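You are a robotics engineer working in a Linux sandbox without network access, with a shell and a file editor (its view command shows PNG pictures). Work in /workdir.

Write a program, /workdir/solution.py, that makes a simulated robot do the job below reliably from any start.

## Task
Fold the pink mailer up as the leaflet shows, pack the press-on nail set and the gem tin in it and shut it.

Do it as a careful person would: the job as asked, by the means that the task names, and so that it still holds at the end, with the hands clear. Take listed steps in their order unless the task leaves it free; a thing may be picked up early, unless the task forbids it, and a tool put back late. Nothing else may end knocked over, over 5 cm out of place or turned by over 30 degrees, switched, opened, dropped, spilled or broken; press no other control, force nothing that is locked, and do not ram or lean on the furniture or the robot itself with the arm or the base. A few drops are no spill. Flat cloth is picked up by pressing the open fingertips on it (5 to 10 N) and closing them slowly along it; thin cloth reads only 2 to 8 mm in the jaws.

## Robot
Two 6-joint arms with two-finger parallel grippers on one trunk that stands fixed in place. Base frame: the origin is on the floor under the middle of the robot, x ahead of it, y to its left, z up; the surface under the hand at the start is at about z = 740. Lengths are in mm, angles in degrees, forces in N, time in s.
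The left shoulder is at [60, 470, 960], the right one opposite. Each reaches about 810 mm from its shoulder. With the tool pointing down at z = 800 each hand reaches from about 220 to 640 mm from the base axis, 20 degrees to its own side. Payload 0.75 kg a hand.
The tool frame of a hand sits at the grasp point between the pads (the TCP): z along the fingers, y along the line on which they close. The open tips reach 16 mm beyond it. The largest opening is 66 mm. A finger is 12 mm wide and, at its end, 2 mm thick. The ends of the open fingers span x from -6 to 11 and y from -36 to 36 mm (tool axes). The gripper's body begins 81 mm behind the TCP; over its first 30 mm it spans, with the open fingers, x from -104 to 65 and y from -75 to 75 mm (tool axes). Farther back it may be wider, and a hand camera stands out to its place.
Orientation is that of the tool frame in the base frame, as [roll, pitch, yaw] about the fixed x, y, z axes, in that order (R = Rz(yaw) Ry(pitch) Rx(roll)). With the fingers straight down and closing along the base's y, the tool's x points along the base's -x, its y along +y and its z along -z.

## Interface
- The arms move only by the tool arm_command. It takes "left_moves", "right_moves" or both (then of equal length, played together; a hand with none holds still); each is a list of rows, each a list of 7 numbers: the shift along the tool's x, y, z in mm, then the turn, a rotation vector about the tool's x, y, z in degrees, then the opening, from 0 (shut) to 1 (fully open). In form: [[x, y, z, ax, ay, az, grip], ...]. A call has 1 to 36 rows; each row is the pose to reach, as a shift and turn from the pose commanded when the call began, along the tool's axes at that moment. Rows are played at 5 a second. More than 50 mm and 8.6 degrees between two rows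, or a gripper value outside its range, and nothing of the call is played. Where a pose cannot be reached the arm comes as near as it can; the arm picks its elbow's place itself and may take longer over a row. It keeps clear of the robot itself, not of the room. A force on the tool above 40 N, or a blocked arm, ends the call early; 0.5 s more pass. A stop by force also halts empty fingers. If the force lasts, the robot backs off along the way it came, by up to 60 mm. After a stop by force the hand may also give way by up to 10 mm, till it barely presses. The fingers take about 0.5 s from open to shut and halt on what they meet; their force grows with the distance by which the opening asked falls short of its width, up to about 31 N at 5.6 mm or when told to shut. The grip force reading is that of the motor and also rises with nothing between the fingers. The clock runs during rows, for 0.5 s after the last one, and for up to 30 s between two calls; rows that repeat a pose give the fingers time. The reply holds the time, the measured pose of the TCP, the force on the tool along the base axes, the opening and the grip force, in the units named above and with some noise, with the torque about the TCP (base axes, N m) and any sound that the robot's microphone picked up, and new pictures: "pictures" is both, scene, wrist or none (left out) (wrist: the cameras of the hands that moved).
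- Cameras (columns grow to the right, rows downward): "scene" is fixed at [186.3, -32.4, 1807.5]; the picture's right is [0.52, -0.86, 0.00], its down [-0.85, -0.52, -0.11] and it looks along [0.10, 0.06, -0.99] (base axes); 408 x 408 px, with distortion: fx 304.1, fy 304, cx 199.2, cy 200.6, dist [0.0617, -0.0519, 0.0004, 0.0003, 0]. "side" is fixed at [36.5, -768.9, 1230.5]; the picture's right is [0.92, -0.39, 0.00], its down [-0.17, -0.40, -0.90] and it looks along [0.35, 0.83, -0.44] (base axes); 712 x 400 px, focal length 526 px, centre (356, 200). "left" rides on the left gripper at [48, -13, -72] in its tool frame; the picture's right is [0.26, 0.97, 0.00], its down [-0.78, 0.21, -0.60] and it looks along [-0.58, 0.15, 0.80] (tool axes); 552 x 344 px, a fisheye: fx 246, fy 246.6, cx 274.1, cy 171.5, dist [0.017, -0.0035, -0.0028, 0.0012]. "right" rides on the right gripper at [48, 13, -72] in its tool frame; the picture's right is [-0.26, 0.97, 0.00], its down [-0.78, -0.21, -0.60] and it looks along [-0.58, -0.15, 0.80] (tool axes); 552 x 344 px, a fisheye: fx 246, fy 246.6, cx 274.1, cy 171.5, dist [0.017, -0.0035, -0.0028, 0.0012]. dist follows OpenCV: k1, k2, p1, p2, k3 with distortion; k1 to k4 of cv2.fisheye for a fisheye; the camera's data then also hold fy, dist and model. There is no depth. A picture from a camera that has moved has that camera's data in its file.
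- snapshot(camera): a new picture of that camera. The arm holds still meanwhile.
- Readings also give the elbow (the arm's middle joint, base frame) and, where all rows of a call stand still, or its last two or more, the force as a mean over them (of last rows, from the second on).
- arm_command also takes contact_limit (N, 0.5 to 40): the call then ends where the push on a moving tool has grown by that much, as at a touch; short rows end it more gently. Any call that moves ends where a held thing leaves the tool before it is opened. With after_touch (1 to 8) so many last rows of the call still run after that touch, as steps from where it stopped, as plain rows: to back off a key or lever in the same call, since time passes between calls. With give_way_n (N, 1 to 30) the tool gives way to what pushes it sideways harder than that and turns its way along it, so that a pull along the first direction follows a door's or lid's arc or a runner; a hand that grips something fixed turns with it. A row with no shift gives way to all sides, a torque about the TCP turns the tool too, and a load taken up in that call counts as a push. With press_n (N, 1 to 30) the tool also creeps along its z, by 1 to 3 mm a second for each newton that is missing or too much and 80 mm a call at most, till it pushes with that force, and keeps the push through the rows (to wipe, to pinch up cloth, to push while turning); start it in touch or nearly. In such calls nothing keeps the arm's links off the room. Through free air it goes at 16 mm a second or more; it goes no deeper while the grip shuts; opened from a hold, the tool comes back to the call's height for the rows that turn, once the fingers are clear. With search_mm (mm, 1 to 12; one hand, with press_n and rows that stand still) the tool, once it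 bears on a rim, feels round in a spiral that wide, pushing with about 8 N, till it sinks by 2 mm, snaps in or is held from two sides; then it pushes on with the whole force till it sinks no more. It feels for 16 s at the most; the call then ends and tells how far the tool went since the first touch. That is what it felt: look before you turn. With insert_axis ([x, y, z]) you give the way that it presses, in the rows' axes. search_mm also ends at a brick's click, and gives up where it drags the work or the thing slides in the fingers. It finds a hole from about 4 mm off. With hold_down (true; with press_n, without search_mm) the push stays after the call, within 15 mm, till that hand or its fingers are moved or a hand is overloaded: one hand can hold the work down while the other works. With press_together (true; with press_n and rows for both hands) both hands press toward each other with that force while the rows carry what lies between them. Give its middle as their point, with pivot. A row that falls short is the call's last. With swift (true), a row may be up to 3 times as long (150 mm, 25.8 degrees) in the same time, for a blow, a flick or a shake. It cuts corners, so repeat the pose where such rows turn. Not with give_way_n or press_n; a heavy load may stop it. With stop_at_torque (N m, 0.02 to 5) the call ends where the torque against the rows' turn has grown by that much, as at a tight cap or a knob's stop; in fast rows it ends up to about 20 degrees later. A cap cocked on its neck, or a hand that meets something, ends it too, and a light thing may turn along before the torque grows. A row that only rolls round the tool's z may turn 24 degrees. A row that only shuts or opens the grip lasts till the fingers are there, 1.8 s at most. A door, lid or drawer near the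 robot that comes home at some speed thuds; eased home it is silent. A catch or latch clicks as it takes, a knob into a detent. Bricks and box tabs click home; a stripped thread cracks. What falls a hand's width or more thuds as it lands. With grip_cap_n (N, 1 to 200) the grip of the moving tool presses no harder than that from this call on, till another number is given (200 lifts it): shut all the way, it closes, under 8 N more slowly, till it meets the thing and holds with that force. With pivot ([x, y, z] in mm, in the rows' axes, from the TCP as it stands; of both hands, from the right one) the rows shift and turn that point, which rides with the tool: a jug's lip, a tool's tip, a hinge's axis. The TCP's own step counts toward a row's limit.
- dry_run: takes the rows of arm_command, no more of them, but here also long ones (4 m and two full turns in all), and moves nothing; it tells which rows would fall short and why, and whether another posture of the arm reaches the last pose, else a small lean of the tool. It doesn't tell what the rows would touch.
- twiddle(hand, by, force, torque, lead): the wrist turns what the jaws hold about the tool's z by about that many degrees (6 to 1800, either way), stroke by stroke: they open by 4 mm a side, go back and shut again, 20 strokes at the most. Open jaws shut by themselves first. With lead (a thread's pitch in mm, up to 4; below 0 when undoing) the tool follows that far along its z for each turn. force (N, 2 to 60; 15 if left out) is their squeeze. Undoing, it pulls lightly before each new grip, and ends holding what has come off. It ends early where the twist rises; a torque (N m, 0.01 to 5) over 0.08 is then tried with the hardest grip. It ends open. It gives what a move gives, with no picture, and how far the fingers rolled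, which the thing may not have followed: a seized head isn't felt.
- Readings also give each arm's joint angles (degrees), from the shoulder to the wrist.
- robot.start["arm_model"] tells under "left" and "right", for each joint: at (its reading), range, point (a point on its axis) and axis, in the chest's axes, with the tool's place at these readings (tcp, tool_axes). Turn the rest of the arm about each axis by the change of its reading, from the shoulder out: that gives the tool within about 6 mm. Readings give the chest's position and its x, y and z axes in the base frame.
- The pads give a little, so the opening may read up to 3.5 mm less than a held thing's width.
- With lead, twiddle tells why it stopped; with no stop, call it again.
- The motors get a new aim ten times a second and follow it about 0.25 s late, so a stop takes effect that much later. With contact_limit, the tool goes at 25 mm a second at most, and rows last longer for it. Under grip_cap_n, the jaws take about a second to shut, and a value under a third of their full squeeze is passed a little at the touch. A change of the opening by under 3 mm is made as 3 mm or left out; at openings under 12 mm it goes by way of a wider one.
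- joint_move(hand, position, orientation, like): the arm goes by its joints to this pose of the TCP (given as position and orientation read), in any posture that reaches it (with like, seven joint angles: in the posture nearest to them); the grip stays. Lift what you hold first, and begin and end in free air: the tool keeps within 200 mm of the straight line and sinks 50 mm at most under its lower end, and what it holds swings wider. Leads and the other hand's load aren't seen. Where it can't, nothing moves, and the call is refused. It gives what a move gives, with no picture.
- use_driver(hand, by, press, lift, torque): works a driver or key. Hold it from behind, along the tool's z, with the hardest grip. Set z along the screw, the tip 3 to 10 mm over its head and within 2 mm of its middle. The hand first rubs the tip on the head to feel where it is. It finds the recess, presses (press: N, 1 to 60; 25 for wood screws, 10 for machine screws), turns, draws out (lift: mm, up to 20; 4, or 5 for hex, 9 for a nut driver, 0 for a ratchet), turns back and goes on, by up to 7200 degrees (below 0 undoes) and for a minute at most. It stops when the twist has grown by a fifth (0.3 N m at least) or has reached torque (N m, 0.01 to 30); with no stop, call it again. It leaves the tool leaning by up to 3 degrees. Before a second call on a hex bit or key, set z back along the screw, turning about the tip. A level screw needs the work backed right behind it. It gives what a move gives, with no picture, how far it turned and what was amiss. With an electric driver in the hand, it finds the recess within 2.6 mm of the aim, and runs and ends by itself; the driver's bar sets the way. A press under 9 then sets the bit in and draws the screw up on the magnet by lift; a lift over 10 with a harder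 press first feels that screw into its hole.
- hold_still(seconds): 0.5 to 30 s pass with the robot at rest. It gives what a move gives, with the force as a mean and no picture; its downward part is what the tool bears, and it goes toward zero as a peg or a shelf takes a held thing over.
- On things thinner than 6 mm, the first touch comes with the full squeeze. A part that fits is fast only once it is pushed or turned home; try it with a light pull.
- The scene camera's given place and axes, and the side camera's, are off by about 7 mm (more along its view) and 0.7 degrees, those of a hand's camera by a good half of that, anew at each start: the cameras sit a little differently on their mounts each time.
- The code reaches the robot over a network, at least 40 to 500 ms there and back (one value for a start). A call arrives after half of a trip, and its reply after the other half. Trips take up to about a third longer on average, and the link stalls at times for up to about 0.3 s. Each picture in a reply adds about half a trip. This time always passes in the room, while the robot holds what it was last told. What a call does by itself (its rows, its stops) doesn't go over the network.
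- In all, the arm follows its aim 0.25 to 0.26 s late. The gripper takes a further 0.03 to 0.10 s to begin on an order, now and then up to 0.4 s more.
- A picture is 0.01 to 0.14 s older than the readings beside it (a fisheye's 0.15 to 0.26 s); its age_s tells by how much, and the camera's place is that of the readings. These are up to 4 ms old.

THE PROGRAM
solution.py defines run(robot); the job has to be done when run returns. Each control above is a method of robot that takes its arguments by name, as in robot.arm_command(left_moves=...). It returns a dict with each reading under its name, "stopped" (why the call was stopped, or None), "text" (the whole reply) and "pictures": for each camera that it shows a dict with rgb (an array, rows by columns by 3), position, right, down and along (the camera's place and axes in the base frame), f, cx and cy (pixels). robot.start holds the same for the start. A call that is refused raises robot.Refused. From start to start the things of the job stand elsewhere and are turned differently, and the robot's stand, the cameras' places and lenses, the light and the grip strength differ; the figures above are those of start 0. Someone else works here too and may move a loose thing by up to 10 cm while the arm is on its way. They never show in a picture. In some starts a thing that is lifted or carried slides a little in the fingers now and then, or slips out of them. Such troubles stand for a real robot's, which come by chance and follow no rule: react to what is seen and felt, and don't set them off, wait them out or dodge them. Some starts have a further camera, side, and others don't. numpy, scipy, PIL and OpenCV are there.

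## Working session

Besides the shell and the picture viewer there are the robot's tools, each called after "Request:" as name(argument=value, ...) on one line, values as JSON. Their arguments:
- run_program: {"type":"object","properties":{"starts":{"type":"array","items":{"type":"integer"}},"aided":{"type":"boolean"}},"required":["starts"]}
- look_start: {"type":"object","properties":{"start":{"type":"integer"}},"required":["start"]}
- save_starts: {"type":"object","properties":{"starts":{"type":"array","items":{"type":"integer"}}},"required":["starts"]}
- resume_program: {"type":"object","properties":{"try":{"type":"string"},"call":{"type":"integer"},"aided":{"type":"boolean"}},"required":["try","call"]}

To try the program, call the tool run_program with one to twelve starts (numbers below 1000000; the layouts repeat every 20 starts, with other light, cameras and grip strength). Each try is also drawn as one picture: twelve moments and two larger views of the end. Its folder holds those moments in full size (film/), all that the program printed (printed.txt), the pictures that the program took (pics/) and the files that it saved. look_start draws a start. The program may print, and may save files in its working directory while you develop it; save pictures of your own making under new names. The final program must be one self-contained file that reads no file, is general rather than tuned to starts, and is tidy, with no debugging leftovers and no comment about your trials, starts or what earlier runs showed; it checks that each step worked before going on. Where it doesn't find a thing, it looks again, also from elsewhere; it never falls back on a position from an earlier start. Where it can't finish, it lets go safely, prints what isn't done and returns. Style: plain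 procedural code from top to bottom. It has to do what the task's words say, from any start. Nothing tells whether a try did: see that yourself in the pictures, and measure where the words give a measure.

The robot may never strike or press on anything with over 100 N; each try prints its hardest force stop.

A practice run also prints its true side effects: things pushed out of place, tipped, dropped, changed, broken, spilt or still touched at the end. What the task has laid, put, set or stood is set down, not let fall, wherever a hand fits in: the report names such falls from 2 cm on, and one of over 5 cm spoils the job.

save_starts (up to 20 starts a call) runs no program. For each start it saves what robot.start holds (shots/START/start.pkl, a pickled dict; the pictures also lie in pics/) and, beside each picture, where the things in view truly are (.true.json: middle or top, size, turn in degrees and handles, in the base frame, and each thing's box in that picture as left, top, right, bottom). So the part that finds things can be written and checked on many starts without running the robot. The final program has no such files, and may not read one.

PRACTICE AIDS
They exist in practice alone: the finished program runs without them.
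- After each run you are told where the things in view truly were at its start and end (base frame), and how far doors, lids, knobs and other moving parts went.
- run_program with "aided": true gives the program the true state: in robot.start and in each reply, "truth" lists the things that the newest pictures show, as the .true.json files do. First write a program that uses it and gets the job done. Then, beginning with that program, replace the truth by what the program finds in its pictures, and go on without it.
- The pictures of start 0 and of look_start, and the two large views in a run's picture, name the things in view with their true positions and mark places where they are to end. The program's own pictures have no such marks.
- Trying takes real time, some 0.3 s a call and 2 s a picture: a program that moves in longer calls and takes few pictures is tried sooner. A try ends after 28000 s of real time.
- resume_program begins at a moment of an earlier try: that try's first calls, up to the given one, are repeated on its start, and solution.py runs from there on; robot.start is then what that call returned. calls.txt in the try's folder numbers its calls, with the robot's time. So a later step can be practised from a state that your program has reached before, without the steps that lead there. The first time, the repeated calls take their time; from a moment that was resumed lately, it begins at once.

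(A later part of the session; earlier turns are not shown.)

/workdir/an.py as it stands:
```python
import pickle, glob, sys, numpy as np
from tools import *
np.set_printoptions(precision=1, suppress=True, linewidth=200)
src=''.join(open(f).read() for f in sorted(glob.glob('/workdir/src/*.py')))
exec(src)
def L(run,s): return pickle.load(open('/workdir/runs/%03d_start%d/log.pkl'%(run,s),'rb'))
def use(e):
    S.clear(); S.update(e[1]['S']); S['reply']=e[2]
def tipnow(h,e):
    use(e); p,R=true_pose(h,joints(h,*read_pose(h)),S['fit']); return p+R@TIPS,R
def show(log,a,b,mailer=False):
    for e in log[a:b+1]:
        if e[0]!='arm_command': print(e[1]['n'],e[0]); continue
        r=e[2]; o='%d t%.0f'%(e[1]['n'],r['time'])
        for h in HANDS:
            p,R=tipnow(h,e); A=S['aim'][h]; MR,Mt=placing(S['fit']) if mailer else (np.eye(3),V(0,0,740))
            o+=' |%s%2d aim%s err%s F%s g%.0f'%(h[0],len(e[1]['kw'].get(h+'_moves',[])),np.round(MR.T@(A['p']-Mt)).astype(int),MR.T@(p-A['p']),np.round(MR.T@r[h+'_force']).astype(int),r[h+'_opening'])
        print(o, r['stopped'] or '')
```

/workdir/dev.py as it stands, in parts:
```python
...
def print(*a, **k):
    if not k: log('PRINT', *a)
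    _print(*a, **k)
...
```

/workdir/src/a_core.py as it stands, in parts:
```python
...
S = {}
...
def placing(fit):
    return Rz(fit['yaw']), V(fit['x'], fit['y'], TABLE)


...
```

Request:
run_program(starts=[0,2,7,13,18,9], aided=true)

```text
start 0: the program ran to its end; ended at 1031 s after 406 calls; force stops 4, the hardest at 40 N; side effects: none; picture: runs/079_start0/film.png
truly, at the start (base frame, mm): pink mailer middle [415.0, 143.0, 741.0], turned -91.0 degrees; press-on nail set middle [307.0, -295.0, 748.0], turned -49.0 degrees; pink mailer inside top [419.0, 143.0, 743.0], turned -91.0 degrees; gem tin middle [323.0, 345.0, 748.0], turned -101.0 degrees; pink mailer left inner wall middle [417.0, 326.0, 741.0], turned to -0.0 degrees (shut 90.0, open 0.0); pink mailer left wall top middle [417.0, 294.0, 741.0], turned to -0.0 degrees (shut 90.0, open 0.0); pink mailer left outer wall middle [416.0, 261.0, 741.0], turned to -0.0 degrees (shut 90.0, open 0.0); pink mailer left front ear middle [337.0, 251.0, 741.0], turned to -0.0 degrees (shut 90.0, open 0.0); pink mailer left back ear middle [496.0, 249.0, 741.0], turned to 0.0 degrees (shut 90.0, open 0.0); pink mailer front wall middle [334.0, 144.0, 741.0], turned to 0.0 degrees (shut 90.0, open 0.0); pink mailer right front ear middle [333.0, 37.0, 741.0], turned to -0.0 degrees (shut 90.0, open 0.0); pink mailer left lid wing middle [577.0, 239.0, 741.0], turned to 0.0 degrees (shut 90.0, open 0.0); pink mailer back wall middle [496.0, 142.0, 741.0], turned to -0.0 degrees (shut 90.0, open 0.0); pink mailer right inner wall middle [412.0, -40.0, 741.0], turned to -0.0 degrees (shut 90.0, open 0.0); pink mailer right wall top middle [412.0, -8.0, 741.0], turned to -0.0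 degrees (shut 90.0, open 0.0); pink mailer right outer wall middle [413.0, 25.0, 741.0], turned to -0.0 degrees (shut 90.0, open 0.0)
truly, at the end (base frame, mm): pink mailer middle [418.0, -9.0, 741.0], turned -97.0 degrees; press-on nail set middle [307.0, -321.0, 748.0], turned -49.0 degrees; pink mailer inside top [422.0, -10.0, 743.0], turned -97.0 degrees; gem tin middle [323.0, 345.0, 748.0], turned -101.0 degrees; pink mailer right inner wall middle [397.0, -191.0, 742.0], turned to 0.1 degrees (shut 90.0, open 0.0); pink mailer right lid wing middle [458.0, -113.0, 851.0], turned to -1.2 degrees (shut 90.0, open 0.0); pink mailer left wall top middle [433.0, 124.0, 783.0], turned to 33.8 degrees (shut 90.0, open 0.0); pink mailer right wall top middle [401.0, -159.0, 742.0], turned to 0.4 degrees (shut 90.0, open 0.0); pink mailer left inner wall middle [431.0, 102.0, 803.0], turned to 70.4 degrees (shut 90.0, open 0.0); purple towel middle [618.0, 564.0, 763.0], its own corners [[540.0, 628.0, 743.0], [612.0, 511.0, 742.0], [729.0, 507.0, 743.0], [584.0, 646.0, 751.0]], 25% lying open; pink mailer left lid wing middle [480.0, 83.0, 851.0], turned to 0.8 degrees (shut 90.0, open 0.0); pink mailer right outer wall middle [404.0, -126.0, 742.0], turned to 0.0 degrees (shut 90.0, open 0.0); pink mailer left outer wall middle [431.0, 101.0, 761.0], turned to 40.4 degrees (shut 90.0, open 0.0); pink mailer right back ear middle [438.0, -93.0, 769.0], turned to 100.1 degrees (shut 90.0, open 0.0); pink mailer right front ear middle [380.0, -86.0, 769.0], turned to 100.0 degrees (shut 90.0, open 0.0); pink mailer left front ear middle [399.0, 75.0, 769.0], turned to 99.6 degrees (shut 90.0, open 0.0)
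truly, parts that move: pink mailer left inner wall turns from 90 (shut) to 0 (open) degrees: -0 at the start, -0 to 127 on the way, 70.4 at the end; pink mailer left wall top turns from 90 (shut) to 0 (open) degrees: -0 at the start, -0 to 61.6 on the way, 33.8 at the end; pink mailer left outer wall turns from 90 (shut) to 0 (open) degrees: -0 at the start, -0 to 90.5 on the way, 40.4 at the end; pink mailer left front ear turns from 90 (shut) to 0 (open) degrees: -0 at the start, -58.6 to 172 on the way, 99.6 at the end; pink mailer left back ear turns from 90 (shut) to 0 (open) degrees: 0 at the start, -68.6 to 172 on the way, 100.3 at the end; pink mailer front wall turns from 90 (shut) to 0 (open) degrees: 0 at the start, 0 to 154.9 on the way, 90.6 at the end; pink mailer right front ear turns from 90 (shut) to 0 (open) degrees: -0 at the start, -58.6 to 172 on the way, 100 at the end; pink mailer left lid wing turns from 90 (shut) to 0 (open) degrees: 0 at the start, 0 to 0.8 on the way, 0.8 at the end
The job is not finished: the hands keep being stopped (stopped in row 16 (left hand): the force on the tool passed its limit at 40 N (the readings are from after the stop); the commanded pose is now the measured one).

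start 2: the program ran to its end; ended at 420 s after 159 calls; force stops 0; side effects: none; picture: runs/079_start2/film.png
truly, at the start (base frame, mm): pink mailer middle [307.0, -19.0, 741.0], turned -78.0 degrees; press-on nail set middle [297.0, -291.0, 748.0], turned 38.0 degrees; pink mailer inside top [311.0, -18.0, 743.0], turned -78.0 degrees; gem tin middle [262.0, 343.0, 748.0], turned -75.0 degrees; pink mailer right wall top middle [337.0, -167.0, 741.0], turned to -0.0 degrees (shut 90.0, open 0.0); pink mailer right inner wall middle [344.0, -198.0, 741.0], turned to -0.0 degrees (shut 90.0, open 0.0); pink mailer right outer wall middle [331.0, -134.0, 741.0], turned to -0.0 degrees (shut 90.0, open 0.0); pink mailer right back ear middle [406.0, -108.0, 741.0], turned to 0.0 degrees (shut 90.0, open 0.0); pink mailer right lid wing middle [484.0, -83.0, 741.0], turned to 0.0 degrees (shut 90.0, open 0.0); pink mailer right front ear middle [250.0, -140.0, 741.0], turned to -0.0 degrees (shut 90.0, open 0.0); pink mailer left back ear middle [363.0, 102.0, 741.0], turned to 0.0 degrees (shut 90.0, open 0.0); pink mailer left wall top middle [276.0, 129.0, 741.0], turned to -0.0 degrees (shut 90.0, open 0.0); pink mailer left outer wall middle [283.0, 97.0, 741.0], turned to -0.0 degrees (shut 90.0, open 0.0); pink mailer left inner wall middle [270.0, 160.0, 741.0], turned to -0.0 degrees (shut 90.0, open 0.0); pink mailer back wall middle [386.0, -2.0, 741.0], turned to -0.0 degrees (shut 90.0, open 0.0); pink mailer left lid wing middle [444.0, 110.0, 741.0], turned to 0.0 degrees (shut 90.0, open 0.0)
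truly, at the end (base frame, mm): pink mailer middle [370.0, 30.0, 749.0], turned -99.0 degrees; press-on nail set middle [297.0, -291.0, 748.0], turned 38.0 degrees; pink mailer inside top [374.0, 29.0, 750.0], turned -99.0 degrees; gem tin middle [262.0, 343.0, 748.0], turned -75.0 degrees; pink mailer left inner wall middle [398.0, 210.0, 750.0], turned to 0.0 degrees (shut 90.0, open 0.0); pink mailer left wall top middle [393.0, 179.0, 750.0], turned to -0.0 degrees (shut 90.0, open 0.0); purple towel middle [568.0, 564.0, 763.0], its own corners [[490.0, 628.0, 743.0], [562.0, 511.0, 742.0], [679.0, 507.0, 743.0], [534.0, 646.0, 751.0]], 25% lying open; pink mailer left outer wall middle [388.0, 146.0, 749.0], turned to 0.5 degrees (shut 90.0, open 0.0); pink mailer left front ear middle [308.0, 148.0, 761.0], turned to 0.0 degrees (shut 90.0, open 0.0); pink mailer right inner wall middle [342.0, -151.0, 750.0], turned to 0.0 degrees (shut 90.0, open 0.0); pink mailer right wall top middle [347.0, -119.0, 750.0], turned to -0.0 degrees (shut 90.0, open 0.0); pink mailer left back ear middle [464.0, 124.0, 742.0], turned to -0.0 degrees (shut 90.0, open 0.0); pink mailer right outer wall middle [352.0, -87.0, 749.0], turned to 0.6 degrees (shut 90.0, open 0.0); pink mailer right back ear middle [431.0, -88.0, 742.0], turned to 0.3 degrees (shut 90.0, open 0.0); pink mailer right lid wing middle [513.0, -92.0, 743.0], turned to 0.1 degrees (shut 90.0, open 0.0); pink mailer left lid wing middle [543.0, 103.0, 743.0], turned to 0.0 degrees (shut 90.0, open 0.0)
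truly, parts that move: pink mailer right wall top turns from 90 (shut) to 0 (open) degrees: -0 at the start, -0 to -0 on the way, -0 at the end; pink mailer right inner wall turns from 90 (shut) to 0 (open) degrees: -0 at the start, -0 to -0 on the way, 0 at the end; pink mailer right outer wall turns from 90 (shut) to 0 (open) degrees: -0 at the start, -0 to 3.2 on the way, 0.6 at the end; pink mailer right back ear turns from 90 (shut) to 0 (open) degrees: 0 at the start, 0 to 0.3 on the way, 0.3 at the end; pink mailer right lid wing turns from 90 (shut) to 0 (open) degrees: 0 at the start, 0 to 0.1 on the way, 0.1 at the end; pink mailer right front ear turns from 90 (shut) to 0 (open) degrees: -0 at the start, -0 to -0 on the way, 0 at the end; pink mailer left back ear turns from 90 (shut) to 0 (open) degrees: 0 at the start, -1 to 0.1 on the way, -0 at the end; pink mailer left wall top turns from 90 (shut) to 0 (open) degrees: -0 at the start, -0 to -0 on the way, -0 at the end
The job is not finished: the back crease does not bend.

start 7: the program ran to its end; ended at 1058 s after 420 calls; force stops 4, the hardest at 40 N; side effects: none; picture: runs/079_start7/film.png
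truly, at the start (base frame, mm): pink mailer middle [437.0, 182.0, 741.0], turned -65.0 degrees; press-on nail set middle [338.0, -193.0, 748.0], turned -10.0 degrees; pink mailer inside top [440.0, 184.0, 743.0], turned -65.0 degrees; gem tin middle [360.0, 405.0, 748.0], turned -90.0 degrees; pink mailer left inner wall middle [358.0, 347.0, 741.0], turned to -0.0 degrees (shut 90.0, open 0.0); pink mailer left wall top middle [372.0, 318.0, 741.0], turned to -0.0 degrees (shut 90.0, open 0.0); pink mailer left outer wall middle [386.0, 288.0, 741.0], turned to -0.0 degrees (shut 90.0, open 0.0); pink mailer left front ear middle [319.0, 245.0, 741.0], turned to -0.0 degrees (shut 90.0, open 0.0); pink mailer left back ear middle [462.0, 313.0, 741.0], turned to 0.0 degrees (shut 90.0, open 0.0); pink mailer right front ear middle [411.0, 51.0, 741.0], turned to -0.0 degrees (shut 90.0, open 0.0); pink mailer front wall middle [364.0, 147.0, 741.0], turned to 0.0 degrees (shut 90.0, open 0.0); pink mailer left lid wing middle [539.0, 340.0, 741.0], turned to 0.0 degrees (shut 90.0, open 0.0); pink mailer right outer wall middle [488.0, 75.0, 741.0], turned to -0.0 degrees (shut 90.0, open 0.0); pink mailer right wall top middle [502.0, 46.0, 741.0], turned to -0.0 degrees (shut 90.0, open 0.0); pink mailer back wall middle [510.0, 217.0, 741.0], turned to -0.0 degrees (shut 90.0, open 0.0); pink mailer right inner wall middle [515.0, 17.0, 741.0], turned to -0.0 degrees (shut 90.0, open 0.0)
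truly, at the end (base frame, mm): pink mailer middle [427.0, -15.0, 741.0], turned -102.0 degrees; press-on nail set middle [338.0, -321.0, 748.0], turned -11.0 degrees; pink mailer inside top [431.0, -16.0, 743.0], turned -102.0 degrees; gem tin middle [360.0, 405.0, 748.0], turned -90.0 degrees; pink mailer right inner wall middle [391.0, -194.0, 742.0], turned to 0.1 degrees (shut 90.0, open 0.0); pink mailer right lid wing middle [460.0, -122.0, 851.0], turned to -1.2 degrees (shut 90.0, open 0.0); pink mailer right wall top middle [397.0, -163.0, 742.0], turned to 0.4 degrees (shut 90.0, open 0.0); pink mailer left wall top middle [454.0, 116.0, 783.0], turned to 34.0 degrees (shut 90.0, open 0.0); pink mailer left inner wall middle [450.0, 94.0, 803.0], turned to 70.2 degrees (shut 90.0, open 0.0); pink mailer right outer wall middle [404.0, -131.0, 742.0], turned to 0.0 degrees (shut 90.0, open 0.0); pink mailer right back ear middle [440.0, -101.0, 770.0], turned to 100.0 degrees (shut 90.0, open 0.0); pink mailer left lid wing middle [499.0, 71.0, 851.0], turned to 0.5 degrees (shut 90.0, open 0.0); pink mailer right front ear middle [381.0, -90.0, 771.0], turned to 95.5 degrees (shut 90.0, open 0.0); pink mailer left outer wall middle [450.0, 93.0, 761.0], turned to 40.4 degrees (shut 90.0, open 0.0); pink mailer left front ear middle [414.0, 71.0, 771.0], turned to 98.3 degrees (shut 90.0, open 0.0); pink mailer tuck flap middle [480.0, -26.0, 926.0], turned to 0.7 degrees (shut 90.0, open 0.0)
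truly, parts that move: pink mailer left inner wall turns from 90 (shut) to 0 (open) degrees: -0 at the start, -0 to 124.2 on the way, 70.2 at the end; pink mailer left wall top turns from 90 (shut) to 0 (open) degrees: -0 at the start, -0.1 to 62.1 on the way, 34 at the end; pink mailer left outer wall turns from 90 (shut) to 0 (open) degrees: -0 at the start, -0 to 90.5 on the way, 40.4 at the end; pink mailer left front ear turns from 90 (shut) to 0 (open) degrees: -0 at the start, -25.1 to 172 on the way, 98.3 at the end; pink mailer left back ear turns from 90 (shut) to 0 (open) degrees: 0 at the start, -73.7 to 172 on the way, 100.2 at the end; pink mailer right front ear turns from 90 (shut) to 0 (open) degrees: -0 at the start, -25.1 to 164.6 on the way, 95.5 at the end; pink mailer front wall turns from 90 (shut) to 0 (open) degrees: 0 at the start, 0 to 145.4 on the way, 86.9 at the end; pink mailer left lid wing turns from 90 (shut) to 0 (open) degrees: 0 at the start, 0 to 0.5 on the way, 0.5 at the end
The job is not finished: the hands keep being stopped (stopped in row 17 (left hand): the force on the tool passed its limit at 40 N (the readings are from after the stop); the commanded pose is now the measured one).

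start 13: the program ran to its end; ended at 1045 s after 414 calls; force stops 4, the hardest at 40 N; side effects: none; picture: runs/079_start13/film.png
truly, at the start (base frame, mm): pink mailer middle [343.0, 93.0, 741.0], turned -115.0 degrees; press-on nail set middle [286.0, -244.0, 748.0], turned -100.0 degrees; pink mailer inside top [347.0, 92.0, 743.0], turned -115.0 degrees; gem tin middle [284.0, 370.0, 748.0], turned -77.0 degrees; pink mailer left inner wall middle [421.0, 259.0, 741.0], turned to -0.0 degrees (shut 90.0, open 0.0); pink mailer left wall top middle [408.0, 230.0, 741.0], turned to -0.0 degrees (shut 90.0, open 0.0); pink mailer right outer wall middle [293.0, -13.0, 741.0], turned to -0.0 degrees (shut 90.0, open 0.0); pink mailer right wall top middle [279.0, -43.0, 741.0], turned to -0.0 degrees (shut 90.0, open 0.0); pink mailer right inner wall middle [265.0, -72.0, 741.0], turned to -0.0 degrees (shut 90.0, open 0.0); pink mailer right front ear middle [225.0, 30.0, 741.0], turned to -0.0 degrees (shut 90.0, open 0.0); pink mailer left outer wall middle [394.0, 200.0, 741.0], turned to -0.0 degrees (shut 90.0, open 0.0); pink mailer right back ear middle [369.0, -38.0, 741.0], turned to 0.0 degrees (shut 90.0, open 0.0); pink mailer left front ear middle [317.0, 225.0, 741.0], turned to -0.0 degrees (shut 90.0, open 0.0); purple towel middle [568.0, 564.0, 763.0], its own corners [[490.0, 628.0, 743.0], [562.0, 511.0, 742.0], [679.0, 507.0, 743.0], [534.0, 646.0, 751.0]], 25% lying open; pink mailer front wall middle [270.0, 128.0, 741.0], turned to 0.0 degrees (shut 90.0, open 0.0); pink mailer back wall middle [417.0, 59.0, 741.0], turned to -0.0 degrees (shut 90.0, open 0.0)
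truly, at the end (base frame, mm): pink mailer middle [424.0, -11.0, 741.0], turned -99.0 degrees; press-on nail set middle [310.0, -288.0, 748.0], turned -100.0 degrees; pink mailer inside top [428.0, -12.0, 743.0], turned -99.0 degrees; gem tin middle [284.0, 370.0, 748.0], turned -77.0 degrees; pink mailer right inner wall middle [394.0, -192.0, 742.0], turned to 0.0 degrees (shut 90.0, open 0.0); purple towel middle [568.0, 564.0, 763.0], its own corners [[490.0, 628.0, 743.0], [562.0, 511.0, 742.0], [679.0, 507.0, 743.0], [534.0, 646.0, 751.0]], 25% lying open; pink mailer right lid wing middle [460.0, -117.0, 851.0], turned to -1.2 degrees (shut 90.0, open 0.0); pink mailer right wall top middle [400.0, -160.0, 742.0], turned to 0.4 degrees (shut 90.0, open 0.0); pink mailer left wall top middle [445.0, 121.0, 783.0], turned to 33.5 degrees (shut 90.0, open 0.0); pink mailer left inner wall middle [442.0, 99.0, 803.0], turned to 70.7 degrees (shut 90.0, open 0.0); pink mailer right outer wall middle [405.0, -128.0, 742.0], turned to 0.1 degrees (shut 90.0, open 0.0); pink mailer left lid wing middle [491.0, 78.0, 851.0], turned to 0.7 degrees (shut 90.0, open 0.0); pink mailer right back ear middle [440.0, -96.0, 770.0], turned to 100.0 degrees (shut 90.0, open 0.0); pink mailer left outer wall middle [442.0, 98.0, 761.0], turned to 40.5 degrees (shut 90.0, open 0.0); pink mailer right front ear middle [382.0, -87.0, 769.0], turned to 98.1 degrees (shut 90.0, open 0.0); pink mailer left front ear middle [408.0, 74.0, 769.0], turned to 99.5 degrees (shut 90.0, open 0.0)
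truly, parts that move: pink mailer left inner wall turns from 90 (shut) to 0 (open) degrees: -0 at the start, -0 to 128.5 on the way, 70.7 at the end; pink mailer left wall top turns from 90 (shut) to 0 (open) degrees: -0 at the start, -0 to 60.8 on the way, 33.5 at the end; pink mailer right outer wall turns from 90 (shut) to 0 (open) degrees: -0 at the start, -0 to 3 on the way, 0.1 at the end; pink mailer right wall top turns from 90 (shut) to 0 (open) degrees: -0 at the start, -0.1 to 0.5 on the way, 0.4 at the end; pink mailer right inner wall turns from 90 (shut) to 0 (open) degrees: -0 at the start, -0 to -0 on the way, 0 at the end; pink mailer right front ear turns from 90 (shut) to 0 (open) degrees: -0 at the start, -62 to 168.9 on the way, 98.1 at the end; pink mailer left outer wall turns from 90 (shut) to 0 (open) degrees: -0 at the start, -0 to 90.5 on the way, 40.5 at the end; pink mailer right back ear turns from 90 (shut) to 0 (open) degrees: 0 at the start, -68.7 to 172 on the way, 100 at the end
The job is not finished: the hands keep being stopped (stopped in row 16 (left hand): the force on the tool passed its limit at 40 N (the readings are from after the stop); the commanded pose is now the measured one).

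start 18: the program ran to its end; ended at 1038 s after 327 calls; force stops 0; side effects: none; picture: runs/079_start18/film.png
truly, at the start (base frame, mm): pink mailer middle [347.0, 48.0, 741.0], turned -82.0 degrees; press-on nail set middle [299.0, -318.0, 748.0], turned -120.0 degrees; pink mailer inside top [351.0, 49.0, 743.0], turned -82.0 degrees; gem tin middle [313.0, 308.0, 748.0], turned -62.0 degrees; pink mailer right inner wall middle [373.0, -133.0, 741.0], turned to -0.0 degrees (shut 90.0, open 0.0); pink mailer right wall top middle [369.0, -101.0, 741.0], turned to -0.0 degrees (shut 90.0, open 0.0); pink mailer right outer wall middle [364.0, -69.0, 741.0], turned to -0.0 degrees (shut 90.0, open 0.0); pink mailer right front ear middle [284.0, -70.0, 741.0], turned to -0.0 degrees (shut 90.0, open 0.0); pink mailer right back ear middle [441.0, -47.0, 741.0], turned to 0.0 degrees (shut 90.0, open 0.0); pink mailer left wall top middle [325.0, 197.0, 741.0], turned to -0.0 degrees (shut 90.0, open 0.0); pink mailer left inner wall middle [321.0, 229.0, 741.0], turned to -0.0 degrees (shut 90.0, open 0.0); pink mailer left outer wall middle [330.0, 165.0, 741.0], turned to -0.0 degrees (shut 90.0, open 0.0); pink mailer left back ear middle [410.0, 166.0, 741.0], turned to 0.0 degrees (shut 90.0, open 0.0); pink mailer right lid wing middle [520.0, -26.0, 741.0], turned to 0.0 degrees (shut 90.0, open 0.0); pink mailer left front ear middle [253.0, 143.0, 741.0], turned to -0.0 degrees (shut 90.0, open 0.0); pink mailer left lid wing middle [492.0, 169.0, 741.0], turned to 0.0 degrees (shut 90.0, open 0.0)
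truly, at the end (base frame, mm): pink mailer middle [393.0, -1.0, 741.0], turned -89.0 degrees; press-on nail set middle [299.0, -318.0, 748.0], turned -120.0 degrees; pink mailer inside top [397.0, -1.0, 743.0], turned -89.0 degrees; gem tin middle [313.0, 308.0, 748.0], turned -62.0 degrees; pink mailer left inner wall middle [391.0, 167.0, 785.0], turned to 32.2 degrees (shut 90.0, open 0.0); pink mailer right inner wall middle [395.0, -184.0, 742.0], turned to 0.1 degrees (shut 90.0, open 0.0); purple towel middle [618.0, 514.0, 763.0], its own corners [[540.0, 578.0, 743.0], [612.0, 461.0, 742.0], [729.0, 457.0, 743.0], [584.0, 596.0, 751.0]], 25% lying open; pink mailer left wall top middle [392.0, 147.0, 760.0], turned to 4.6 degrees (shut 90.0, open 0.0); pink mailer left lid wing middle [446.0, 98.0, 851.0], turned to 0.8 degrees (shut 90.0, open 0.0); pink mailer right lid wing middle [449.0, -99.0, 851.0], turned to -0.3 degrees (shut 90.0, open 0.0); pink mailer right wall top middle [395.0, -152.0, 742.0], turned to 0.5 degrees (shut 90.0, open 0.0); pink mailer left outer wall middle [392.0, 116.0, 750.0], turned to 17.2 degrees (shut 90.0, open 0.0); pink mailer right outer wall middle [394.0, -119.0, 742.0], turned to 0.0 degrees (shut 90.0, open 0.0); pink mailer left back ear middle [423.0, 80.0, 770.0], turned to 100.8 degrees (shut 90.0, open 0.0); pink mailer left front ear middle [363.0, 79.0, 769.0], turned to 100.9 degrees (shut 90.0, open 0.0); pink mailer right front ear middle [365.0, -82.0, 769.0], turned to 100.5 degrees (shut 90.0, open 0.0)
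truly, parts that move: pink mailer right inner wall turns from 90 (shut) to 0 (open) degrees: -0 at the start, -0 to 0.1 on the way, 0.1 at the end; pink mailer right wall top turns from 90 (shut) to 0 (open) degrees: -0 at the start, -0.1 to 0.6 on the way, 0.5 at the end; pink mailer right outer wall turns from 90 (shut) to 0 (open) degrees: -0 at the start, -0.1 to 3 on the way, 0 at the end; pink mailer right front ear turns from 90 (shut) to 0 (open) degrees: -0 at the start, -44.8 to 172 on the way, 100.5 at the end; pink mailer right back ear turns from 90 (shut) to 0 (open) degrees: 0 at the start, -68.5 to 172 on the way, 100.8 at the end; pink mailer left wall top turns from 90 (shut) to 0 (open) degrees: -0 at the start, -0 to 19.4 on the way, 4.6 at the end; pink mailer left inner wall turns from 90 (shut) to 0 (open) degrees: -0 at the start, -0 to 42.7 on the way, 32.2 at the end; pink mailer left outer wall turns from 90 (shut) to 0 (open) degrees: -0 at the start, -0 to 18.9 on the way, 17.2 at the end
The job is not finished: the left flap does not rise.

start 9: the program ran to its end; ended at 1215 s after 452 calls; force stops 4, the hardest at 41 N; side effects: none; picture: runs/079_start9/film.png
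truly, at the start (base frame, mm): pink mailer middle [345.0, 79.0, 741.0], turned -94.0 degrees; press-on nail set middle [322.0, -203.0, 748.0], turned -110.0 degrees; pink mailer inside top [349.0, 79.0, 743.0], turned -94.0 degrees; gem tin middle [309.0, 400.0, 748.0], turned -125.0 degrees; pink mailer right outer wall middle [337.0, -39.0, 741.0], turned to -0.0 degrees (shut 90.0, open 0.0); pink mailer right wall top middle [335.0, -71.0, 741.0], turned to -0.0 degrees (shut 90.0, open 0.0); pink mailer right inner wall middle [333.0, -103.0, 741.0], turned to -0.0 degrees (shut 90.0, open 0.0); pink mailer right back ear middle [417.0, -34.0, 741.0], turned to 0.0 degrees (shut 90.0, open 0.0); pink mailer right front ear middle [258.0, -22.0, 741.0], turned to -0.0 degrees (shut 90.0, open 0.0); pink mailer back wall middle [426.0, 73.0, 741.0], turned to -0.0 degrees (shut 90.0, open 0.0); pink mailer front wall middle [265.0, 85.0, 741.0], turned to 0.0 degrees (shut 90.0, open 0.0); pink mailer right lid wing middle [499.0, -30.0, 741.0], turned to 0.0 degrees (shut 90.0, open 0.0); pink mailer left wall top middle [356.0, 230.0, 741.0], turned to -0.0 degrees (shut 90.0, open 0.0); pink mailer left outer wall middle [354.0, 197.0, 741.0], turned to -0.0 degrees (shut 90.0, open 0.0); pink mailer left inner wall middle [358.0, 262.0, 741.0], turned to -0.0 degrees (shut 90.0, open 0.0); pink mailer lid middle [505.0, 68.0, 741.0], turned to -0.0 degrees (shut 90.0, open 0.0)
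truly, at the end (base frame, mm): pink mailer middle [407.0, -13.0, 741.0], turned -89.0 degrees; press-on nail set middle [312.0, -320.0, 748.0], turned -115.0 degrees; pink mailer inside top [411.0, -13.0, 743.0], turned -89.0 degrees; gem tin middle [309.0, 400.0, 748.0], turned -125.0 degrees; pink mailer right inner wall middle [409.0, -196.0, 742.0], turned to 0.0 degrees (shut 90.0, open 0.0); pink mailer right lid wing middle [462.0, -111.0, 851.0], turned to -0.6 degrees (shut 90.0, open 0.0); pink mailer right wall top middle [409.0, -164.0, 742.0], turned to 0.4 degrees (shut 90.0, open 0.0); pink mailer left wall top middle [406.0, 121.0, 783.0], turned to 47.9 degrees (shut 90.0, open 0.0); pink mailer left inner wall middle [406.0, 104.0, 808.0], turned to 40.6 degrees (shut 90.0, open 0.0); pink mailer left lid wing middle [460.0, 86.0, 851.0], turned to 0.6 degrees (shut 90.0, open 0.0); pink mailer right outer wall middle [408.0, -131.0, 742.0], turned to 0.0 degrees (shut 90.0, open 0.0); pink mailer left outer wall middle [406.0, 98.0, 760.0], turned to 39.5 degrees (shut 90.0, open 0.0); pink mailer right front ear middle [378.0, -96.0, 770.0], turned to 95.5 degrees (shut 90.0, open 0.0); pink mailer right back ear middle [438.0, -93.0, 770.0], turned to 100.3 degrees (shut 90.0, open 0.0); purple towel middle [618.0, 614.0, 763.0], its own corners [[540.0, 678.0, 743.0], [612.0, 561.0, 742.0], [729.0, 557.0, 743.0], [583.0, 696.0, 751.0]], 25% lying open; pink mailer left back ear middle [436.0, 68.0, 770.0], turned to 100.5 degrees (shut 90.0, open 0.0)
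truly, parts that move: pink mailer right outer wall turns from 90 (shut) to 0 (open) degrees: -0 at the start, -0.1 to 2.9 on the way, 0 at the end; pink mailer right wall top turns from 90 (shut) to 0 (open) degrees: -0 at the start, -0.1 to 0.5 on the way, 0.4 at the end; pink mailer right inner wall turns from 90 (shut) to 0 (open) degrees: -0 at the start, -0 to 0.1 on the way, 0 at the end; pink mailer right back ear turns from 90 (shut) to 0 (open) degrees: 0 at the start, -69.7 to 172 on the way, 100.3 at the end; pink mailer right front ear turns from 90 (shut) to 0 (open) degrees: -0 at the start, -35.5 to 164.4 on the way, 95.5 at the end; pink mailer back wall turns from 90 (shut) to 0 (open) degrees: -0 at the start, -0 to 159.8 on the way, 89 at the end; pink mailer front wall turns from 90 (shut) to 0 (open) degrees: 0 at the start, 0 to 148.6 on the way, 88.1 at the end; pink mailer right lid wing turns from 90 (shut) to 0 (open) degrees: 0 at the start, -0.6 to 0 on the way, -0.6 at the end
The job is not finished: the hands keep being stopped (stopped in row 16 (left hand): the force on the tool passed its limit at 40 N (the readings are from after the stop); the commanded pose is now the measured one).
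```

```bash
cd /workdir; for s in 0 7 13 9 18; do ./lg 079_start$s 'item|SHORT|cal ' | awk '/fold_side/{f=1} f||/^==/' | head -14 | cut -c1-150; done; ./lg 079_start2 item | cut -c1-150
```

```text
== 079_start0
244 ## fold_side left t=672
249 see sl (397 0 1)e(1.3 4.4 0.7) rfe=97/100 rbe=96/100 d0.01
255 see sl (397 0 1)e(1.3 4.4 0.6) f=92/93 rbe=96/100 d0.01
262 see sl (397 0 1)e(1.3 4.4 0.6) b=89/90 l=2/-0 rbe=97/100 d0.01
269 see sl (398 1 1)e(1.5 4.4 0.7) rbe=97/100 d0.01
278 see sl (401 -1 -1)e(1.7 3.2 0.4) low=1/-0 lwt=31/28 liw=0/29 rbe=97/100 d0.01
287 see sl (401 0 -1)e(1.9 4.1 0.4) low=15/15 lwt=36/13 liw=0/29 rbe=97/100 d0.01
296 see sl (401 0 -1)e(1.1 4.4 0.4) low=24/26 lwt=41/17 liw=0/30 rbe=97/100 d0.02
302 see sl (402 1 -1)e(1.2 4.2 0.5) low=23/26 lwt=41/11 liw=0/30 rbe=97/100 d0.01
313 see sl (401 3 0)e(0.6 4.0 0.3) lfe=98/90 lbe=98/90 low=46/88 lwt=80/34 liw=95/70 rbe=96/100 d0.01
316 STOP row 15 (left hand): the force at 40 N 
332 see slr (403 1 -0)e(0.8 4.4 0.8) l=3/-0 low=38/44 lwt=78/34 liw=94/70 rbe=97/100 d0.01
337 see sl (402 2 -0)e(-0.5 4.0 0.9) l=3/-0 low=37/44 lwt=76/34 liw=94/70 rbe=97/100 d0.02
== 079_start7
249 ## fold_side left t=666
254 see sl (397 -1 1)e(-1.7 2.1 0.8) d0.00
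260 see sl (397 -1 1)e(-2.0 2.1 0.8) f=88/87 d0.00
266 see sl (398 -1 1)e(-2.2 2.3 0.5) f=88/87 d0.01
272 see sl (399 -1 0)e(-2.2 2.1 0.2) f=88/87 d0.00
278 see sl (401 -1 -1)e(-2.0 2.8 0.4) f=88/87 d0.01
285 see sl (401 -1 -1)e(-1.9 2.7 0.4) b=87/89 l=2/0 d0.01
292 see sl (401 -1 -1)e(-1.5 2.9 0.4) d0.01
301 see sl (404 -4 -2)e(-2.1 2.7 -0.1) low=1/-0 lwt=29/25 liw=0/26 d0.01
310 see sl (404 -4 -2)e(-2.0 2.2 -0.1) low=27/21 lwt=30/22 liw=0/27 d0.02
316 see sl (405 -2 -2)e(-1.7 2.6 0.1) low=28/21 lwt=30/10 liw=0/27 d0.02
327 see sl (404 -2 -1)e(-3.0 1.9 0.6) lfe=101/89 lbe=100/89 low=41/88 lwt=79/34 liw=94/70 d0.01
330 STOP row 15 (left hand): the force at 40 N 
== 079_start13
252 ## fold_side left t=682
257 see sl (397 -0 1)e(-0.6 0.9 -0.0) lbe=97/100 rbe=97/100 d0.01
263 see sl (398 -0 1)e(-1.0 0.8 -0.1) f=92/93 lbe=97/100 d0.01
270 see sl (398 -0 1)e(-1.1 0.7 -0.1) b=89/90 l=1/-1 lbe=97/100 d0.01
277 see sl (398 0 1)e(-0.8 1.1 -0.1) lbe=97/100 d0.01
286 see sl (401 -2 -1)e(-0.9 0.8 0.3) lbe=97/100 low=1/-0 lwt=31/26 liw=0/30 d0.01
295 see sl (401 -2 -1)e(-0.8 1.5 0.3) lbe=97/100 low=19/17 lwt=30/11 liw=0/30 d0.01
304 see sl (401 -2 -1)e(-0.8 0.3 0.3) lbe=97/100 low=28/27 lwt=34/15 liw=0/31 d0.01
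310 see sl (402 -1 -1)e(-0.7 -0.1 0.4) lbe=97/100 lwt=34/9 liw=0/31 d0.01
321 see sl (401 0 0)e(-1.7 0.2 0.3) lfe=98/90 lbe=97/90 low=48/52 lwt=82/34 liw=94/71 d0.01
324 STOP row 15 (left hand): the force at 40 N 
340 see slr (405 -3 -1)e(-1.2 0.4 -0.1) lbe=97/100 low=40/44 lwt=82/34 liw=94/71 d0.01
345 see sl (405 -2 -1)e(-1.1 0.6 0.1) lbe=97/100 low=39/44 lwt=81/34 liw=94/71 d0.01
== 079_start9
301 ## fold_side left t=872
306 see sl (396 -0 1)e(-2.0 3.6 0.1) lbe=96/100 d0.00
312 see sl (396 -1 1)e(-1.8 3.5 0.1) f=89/89 lbe=96/100 d0.00
319 see sl (396 -0 1)e(-1.9 3.7 0.1) b=88/89 l=3/1 lbe=96/100 d0.00
326 see sl (396 -0 1)e(-1.7 3.7 0.1) lbe=96/100 d0.01
335 see sl (398 -1 0)e(-2.3 3.9 0.4) lbe=96/100 low=0/-0 lwt=30/15 liw=0/34 d0.01
344 see sl (398 -1 0)e(-2.3 4.1 0.5) lbe=96/100 low=18/16 lwt=28/5 liw=0/34 d0.01
353 see sl (398 -0 0)e(-2.2 4.5 0.4) lbe=96/100 low=27/64 lwt=36/7 liw=0/34 d0.01
359 see sl (399 0 1)e(-1.9 4.0 0.5) lbe=96/100 low=25/64 lwt=38/3 liw=0/34 d0.01
362 STOP row 16 (left hand): the force at 40 N 
378 see slr (397 3 1)e(-2.2 3.0 0.4) lfe=100/89 lbe=96/89 low=27/44 lwt=38/48 liw=0/41 rbe=103/100 d0.05
383 see sl (397 3 1)e(-2.9 3.3 0.5) lfe=100/89 lbe=96/89 low=28/44 lwt=38/48 liw=0/41 rbe=104/100 d0.07
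386 STOP row 16 (left hand): the force at 40 N 
== 079_start18
271 ## fold_side left t=862
276 see sl (393 3 2)e(2.2 3.7 0.8) rbe=93/101 d0.01
282 see sl (393 3 2)e(1.2 3.9 0.7) f=90/91 rbe=94/101 d0.01
289 see sl (393 3 2)e(1.4 4.1 0.8) rbe=94/101 d0.01
298 see sl (394 3 1)e(1.3 3.6 0.5) low=0/0 lwt=36/19 liw=0/35 rbe=94/101 d0.01
307 see sl (395 3 1)e(1.5 4.3 0.5) low=7/7 lwt=36/8 liw=0/35 rbe=94/101 d0.01
316 see sl (394 4 1)e(1.4 3.6 0.5) low=14/15 lwt=39/6 liw=0/35 rbe=94/101 d0.01
325 see sl (394 4 1)e(1.5 3.7 0.5) low=18/19 lwt=34/5 liw=0/32 rbe=94/101 d0.01
PRINT The job is not finished: the left flap does not rise.
== 079_start2
0 ## lay_out  t=0
26 cal (308 -18 11)e(1.3 1.0 -0.7)
35 see slr (308 -18 11)e(0.9 0.9 -0.7) d0.01
42 see slr (363 22 -4)e(1.5 0.4 -0.0) d0.01
49 see slr (369 32 -9)e(1.1 0.5 -0.6) d0.01
89 cal (369 32 -9)e(1.3 0.5 -0.6)
89 ## start_creases right t=220
94 see sl (369 31 -9)e(1.1 0.4 -0.6) d0.01
105 see sl (368 31 -9)e(1.5 0.7 -0.7) f=-1/1 b=1/4 l=0/-4 d0.01
111 see sl (373 30 -8)e(4.8 -0.7 -0.4) TILT10 f=9/1 b=-0/10 d0.03
122 see sl (370 32 -9)e(1.7 1.0 -0.3) f=-0/1 b=1/4 l=0/-4 d0.01
128 see sl (374 31 -9)e(3.9 -0.3 0.1) TILT10 f=9/1 b=-0/10 d0.03
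139 see sl (371 32 -10)e(1.8 0.6 -0.6) f=-0/1 b=1/4 l=0/-4 d0.01
145 see sl (375 31 -9)e(4.0 -0.2 -0.0) TILT10 f=9/1 b=-0/10 d0.03
156 see sl (371 31 -9)e(1.2 0.2 -0.4) f=-0/1 b=1/4 l=0/-4 d0.01
PRINT The job is not finished: the back crease does not bend.
```

```bash
cd /workdir && python3 -c "
from an import *
for s,a,b in ((0,303,310),(7,317,324),(13,311,318)):
    l=L(79,s)
    for e in l:
        if a<=e[1]['n']<=b:
            T={t['name'][12:]:t.get('now') for t in e[2].get('truth') or []}
            r=e[2]; h='left'; p,R=tipnow(h,e); A=S['aim'][h]; MR,Mt=placing(S['fit'])
            print(e[1]['n'],(MR.T@(A['p']-Mt)).round(),MR.T@(p-A['p']),(MR.T@r[h+'_force']).round(),'g',r[h+'_opening'],r[h+'_finger_force'],[T.get(k) for k in ('left outer wall','left wall top','left inner wall','front wall','back wall')])
    print()
l=L(75,11)
for e in l:
    if e[1]['n'] in (368,370,372,423,425,427): h='left' if e[1]['n']<400 else 'right'; print(e[1]['n'],e[2][h+'_opening'],e[2][h+'_finger_force'])
"
```

```text
303 [ -0. 220.  21.] [-1.1  1.2  0.3] [ 1. -3.  3.] g 0.0 24.4 [26.2, 10.7, 29.7, 92.7, 89.6]
304 [-0. 96. 98.] [ 0.6  3.4 -1.4] [-5.  9.  1.] g 0.0 24.3 [57.5, 18.7, 47.7, 92.7, None]
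305 [ 8. 71. 10.] [1.5 0.6 1.2] [-1.  0.  6.] g 37.1 3.2 [89.0, 21.7, 127.0, 91.6, 90.3]
306 [ 7. 87. 15.] [-0.7 -0.1 -3.9] [ 4. -8. -0.] g 9.1 13.9 [90.5, 55.2, 123.5, 91.5, 90.5]
307 [ 7. 87. 10.] [-0.4  0.1  0.1] [-0. -1. 17.] g 8.8 12.5 [90.4, 59.7, 119.8, 91.5, 90.5]
308 [ 7. 87. 10.] [-0.4  0.2 -0.1] [-1. -1. 16.] g 8.8 11.8 [90.4, 61.6, 118.1, 91.5, 90.5]
309 [ 7. 85. 14.] [-1.9  2.8 -4. ] [-3.  4. -0.] g 60.2 0.7 [88.1, 46.7, 107.2, 91.5, None]
310 [  7. 195. 119.] [ 1.3  3.2 -1.2] [ 6. -7. -3.] g 60.2 0.1 [None, 33.8, 70.4, 91.5, 90.5]

317 [  0. 216.  29.] [-1.5  0.7  0.9] [ 2. -2.  4.] g 0.0 26.1 [21.2, 10.5, 26.8, 87.0, 88.6]
318 [ 0. 96. 98.] [ 1.2  4.  -2.4] [-6.  9.  1.] g 0.0 25.4 [54.6, 21.2, 48.8, 87.0, None]
319 [ 8. 71. 10.] [ 1.5 -0.6  1.1] [-0. -1.  6.] g 39.2 2.0 [88.3, 22.0, 124.2, 87.0, 88.8]
320 [ 7. 86. 15.] [-0.8 -0.7 -3.8] [ 3. -7. -1.] g 8.8 13.2 [90.5, 56.4, 122.7, 87.1, 88.9]
321 [ 7. 86. 10.] [-0.2 -0.6 -0.2] [ 2. -5. 18.] g 8.8 13.4 [90.4, 60.0, 119.5, 87.1, 89.0]
322 [ 7. 86. 10.] [-0.2 -0.5 -0.6] [-3.  3. 16.] g 8.4 12.4 [90.3, 62.1, 117.6, 87.1, 89.0]
323 [ 7. 85. 14.] [-2.   2.7 -3.9] [-6.  7.  0.] g 59.8 0.5 [88.2, 47.5, 107.3, 87.1, None]
324 [  7. 195. 119.] [ 1.3  2.1 -2.3] [ 7. -8. -2.] g 59.5 0.0 [None, 34.0, 70.2, 87.0, 89.0]

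311 [  0. 215.  30.] [-0.2  0.9  0.8] [ 2. -1.  3.] g 0.0 25.9 [26.8, 9.2, 30.8, 92.7, 89.5]
312 [-0. 96. 98.] [ 1.2  3.8 -2. ] [-6.  9.  1.] g 0.0 25.7 [59.1, 16.0, 48.3, 92.7, None]
313 [ 8. 71. 10.] [2.7 0.7 1.1] [-3.  2.  5.] g 38.0 2.1 [88.9, 18.6, 128.5, 91.6, 89.8]
314 [ 7. 86. 15.] [ 1.6  0.5 -5.3] [ 6. -7.  0.] g 8.4 16.1 [90.5, 56.2, 123.0, 91.5, 89.9]
315 [ 7. 86. 10.] [ 1.8  0.8 -0.4] [-1.  1. 17.] g 8.4 15.8 [90.4, 59.4, 120.1, 91.5, 90.0]
316 [ 7. 86. 10.] [ 1.9  0.8 -0.7] [-2.  1. 17.] g 8.4 16.1 [90.4, 60.8, 118.8, 91.5, 90.0]
317 [ 7. 85. 14.] [ 0.1  3.9 -5. ] [-3.  5. -1.] g 59.6 0.5 [88.3, 46.6, 108.4, 91.5, 90.0]
318 [  7. 195. 119.] [ 1.9  0.3 -1.4] [ 6. -8. -3.] g 59.6 0.1 [51.6, 33.5, 70.8, 91.5, 90.0]

368 8.4 16.6
370 8.7 16.9
372 8.7 16.6
423 8.4 19.5
425 8.4 19.8
427 8.4 20.2
```

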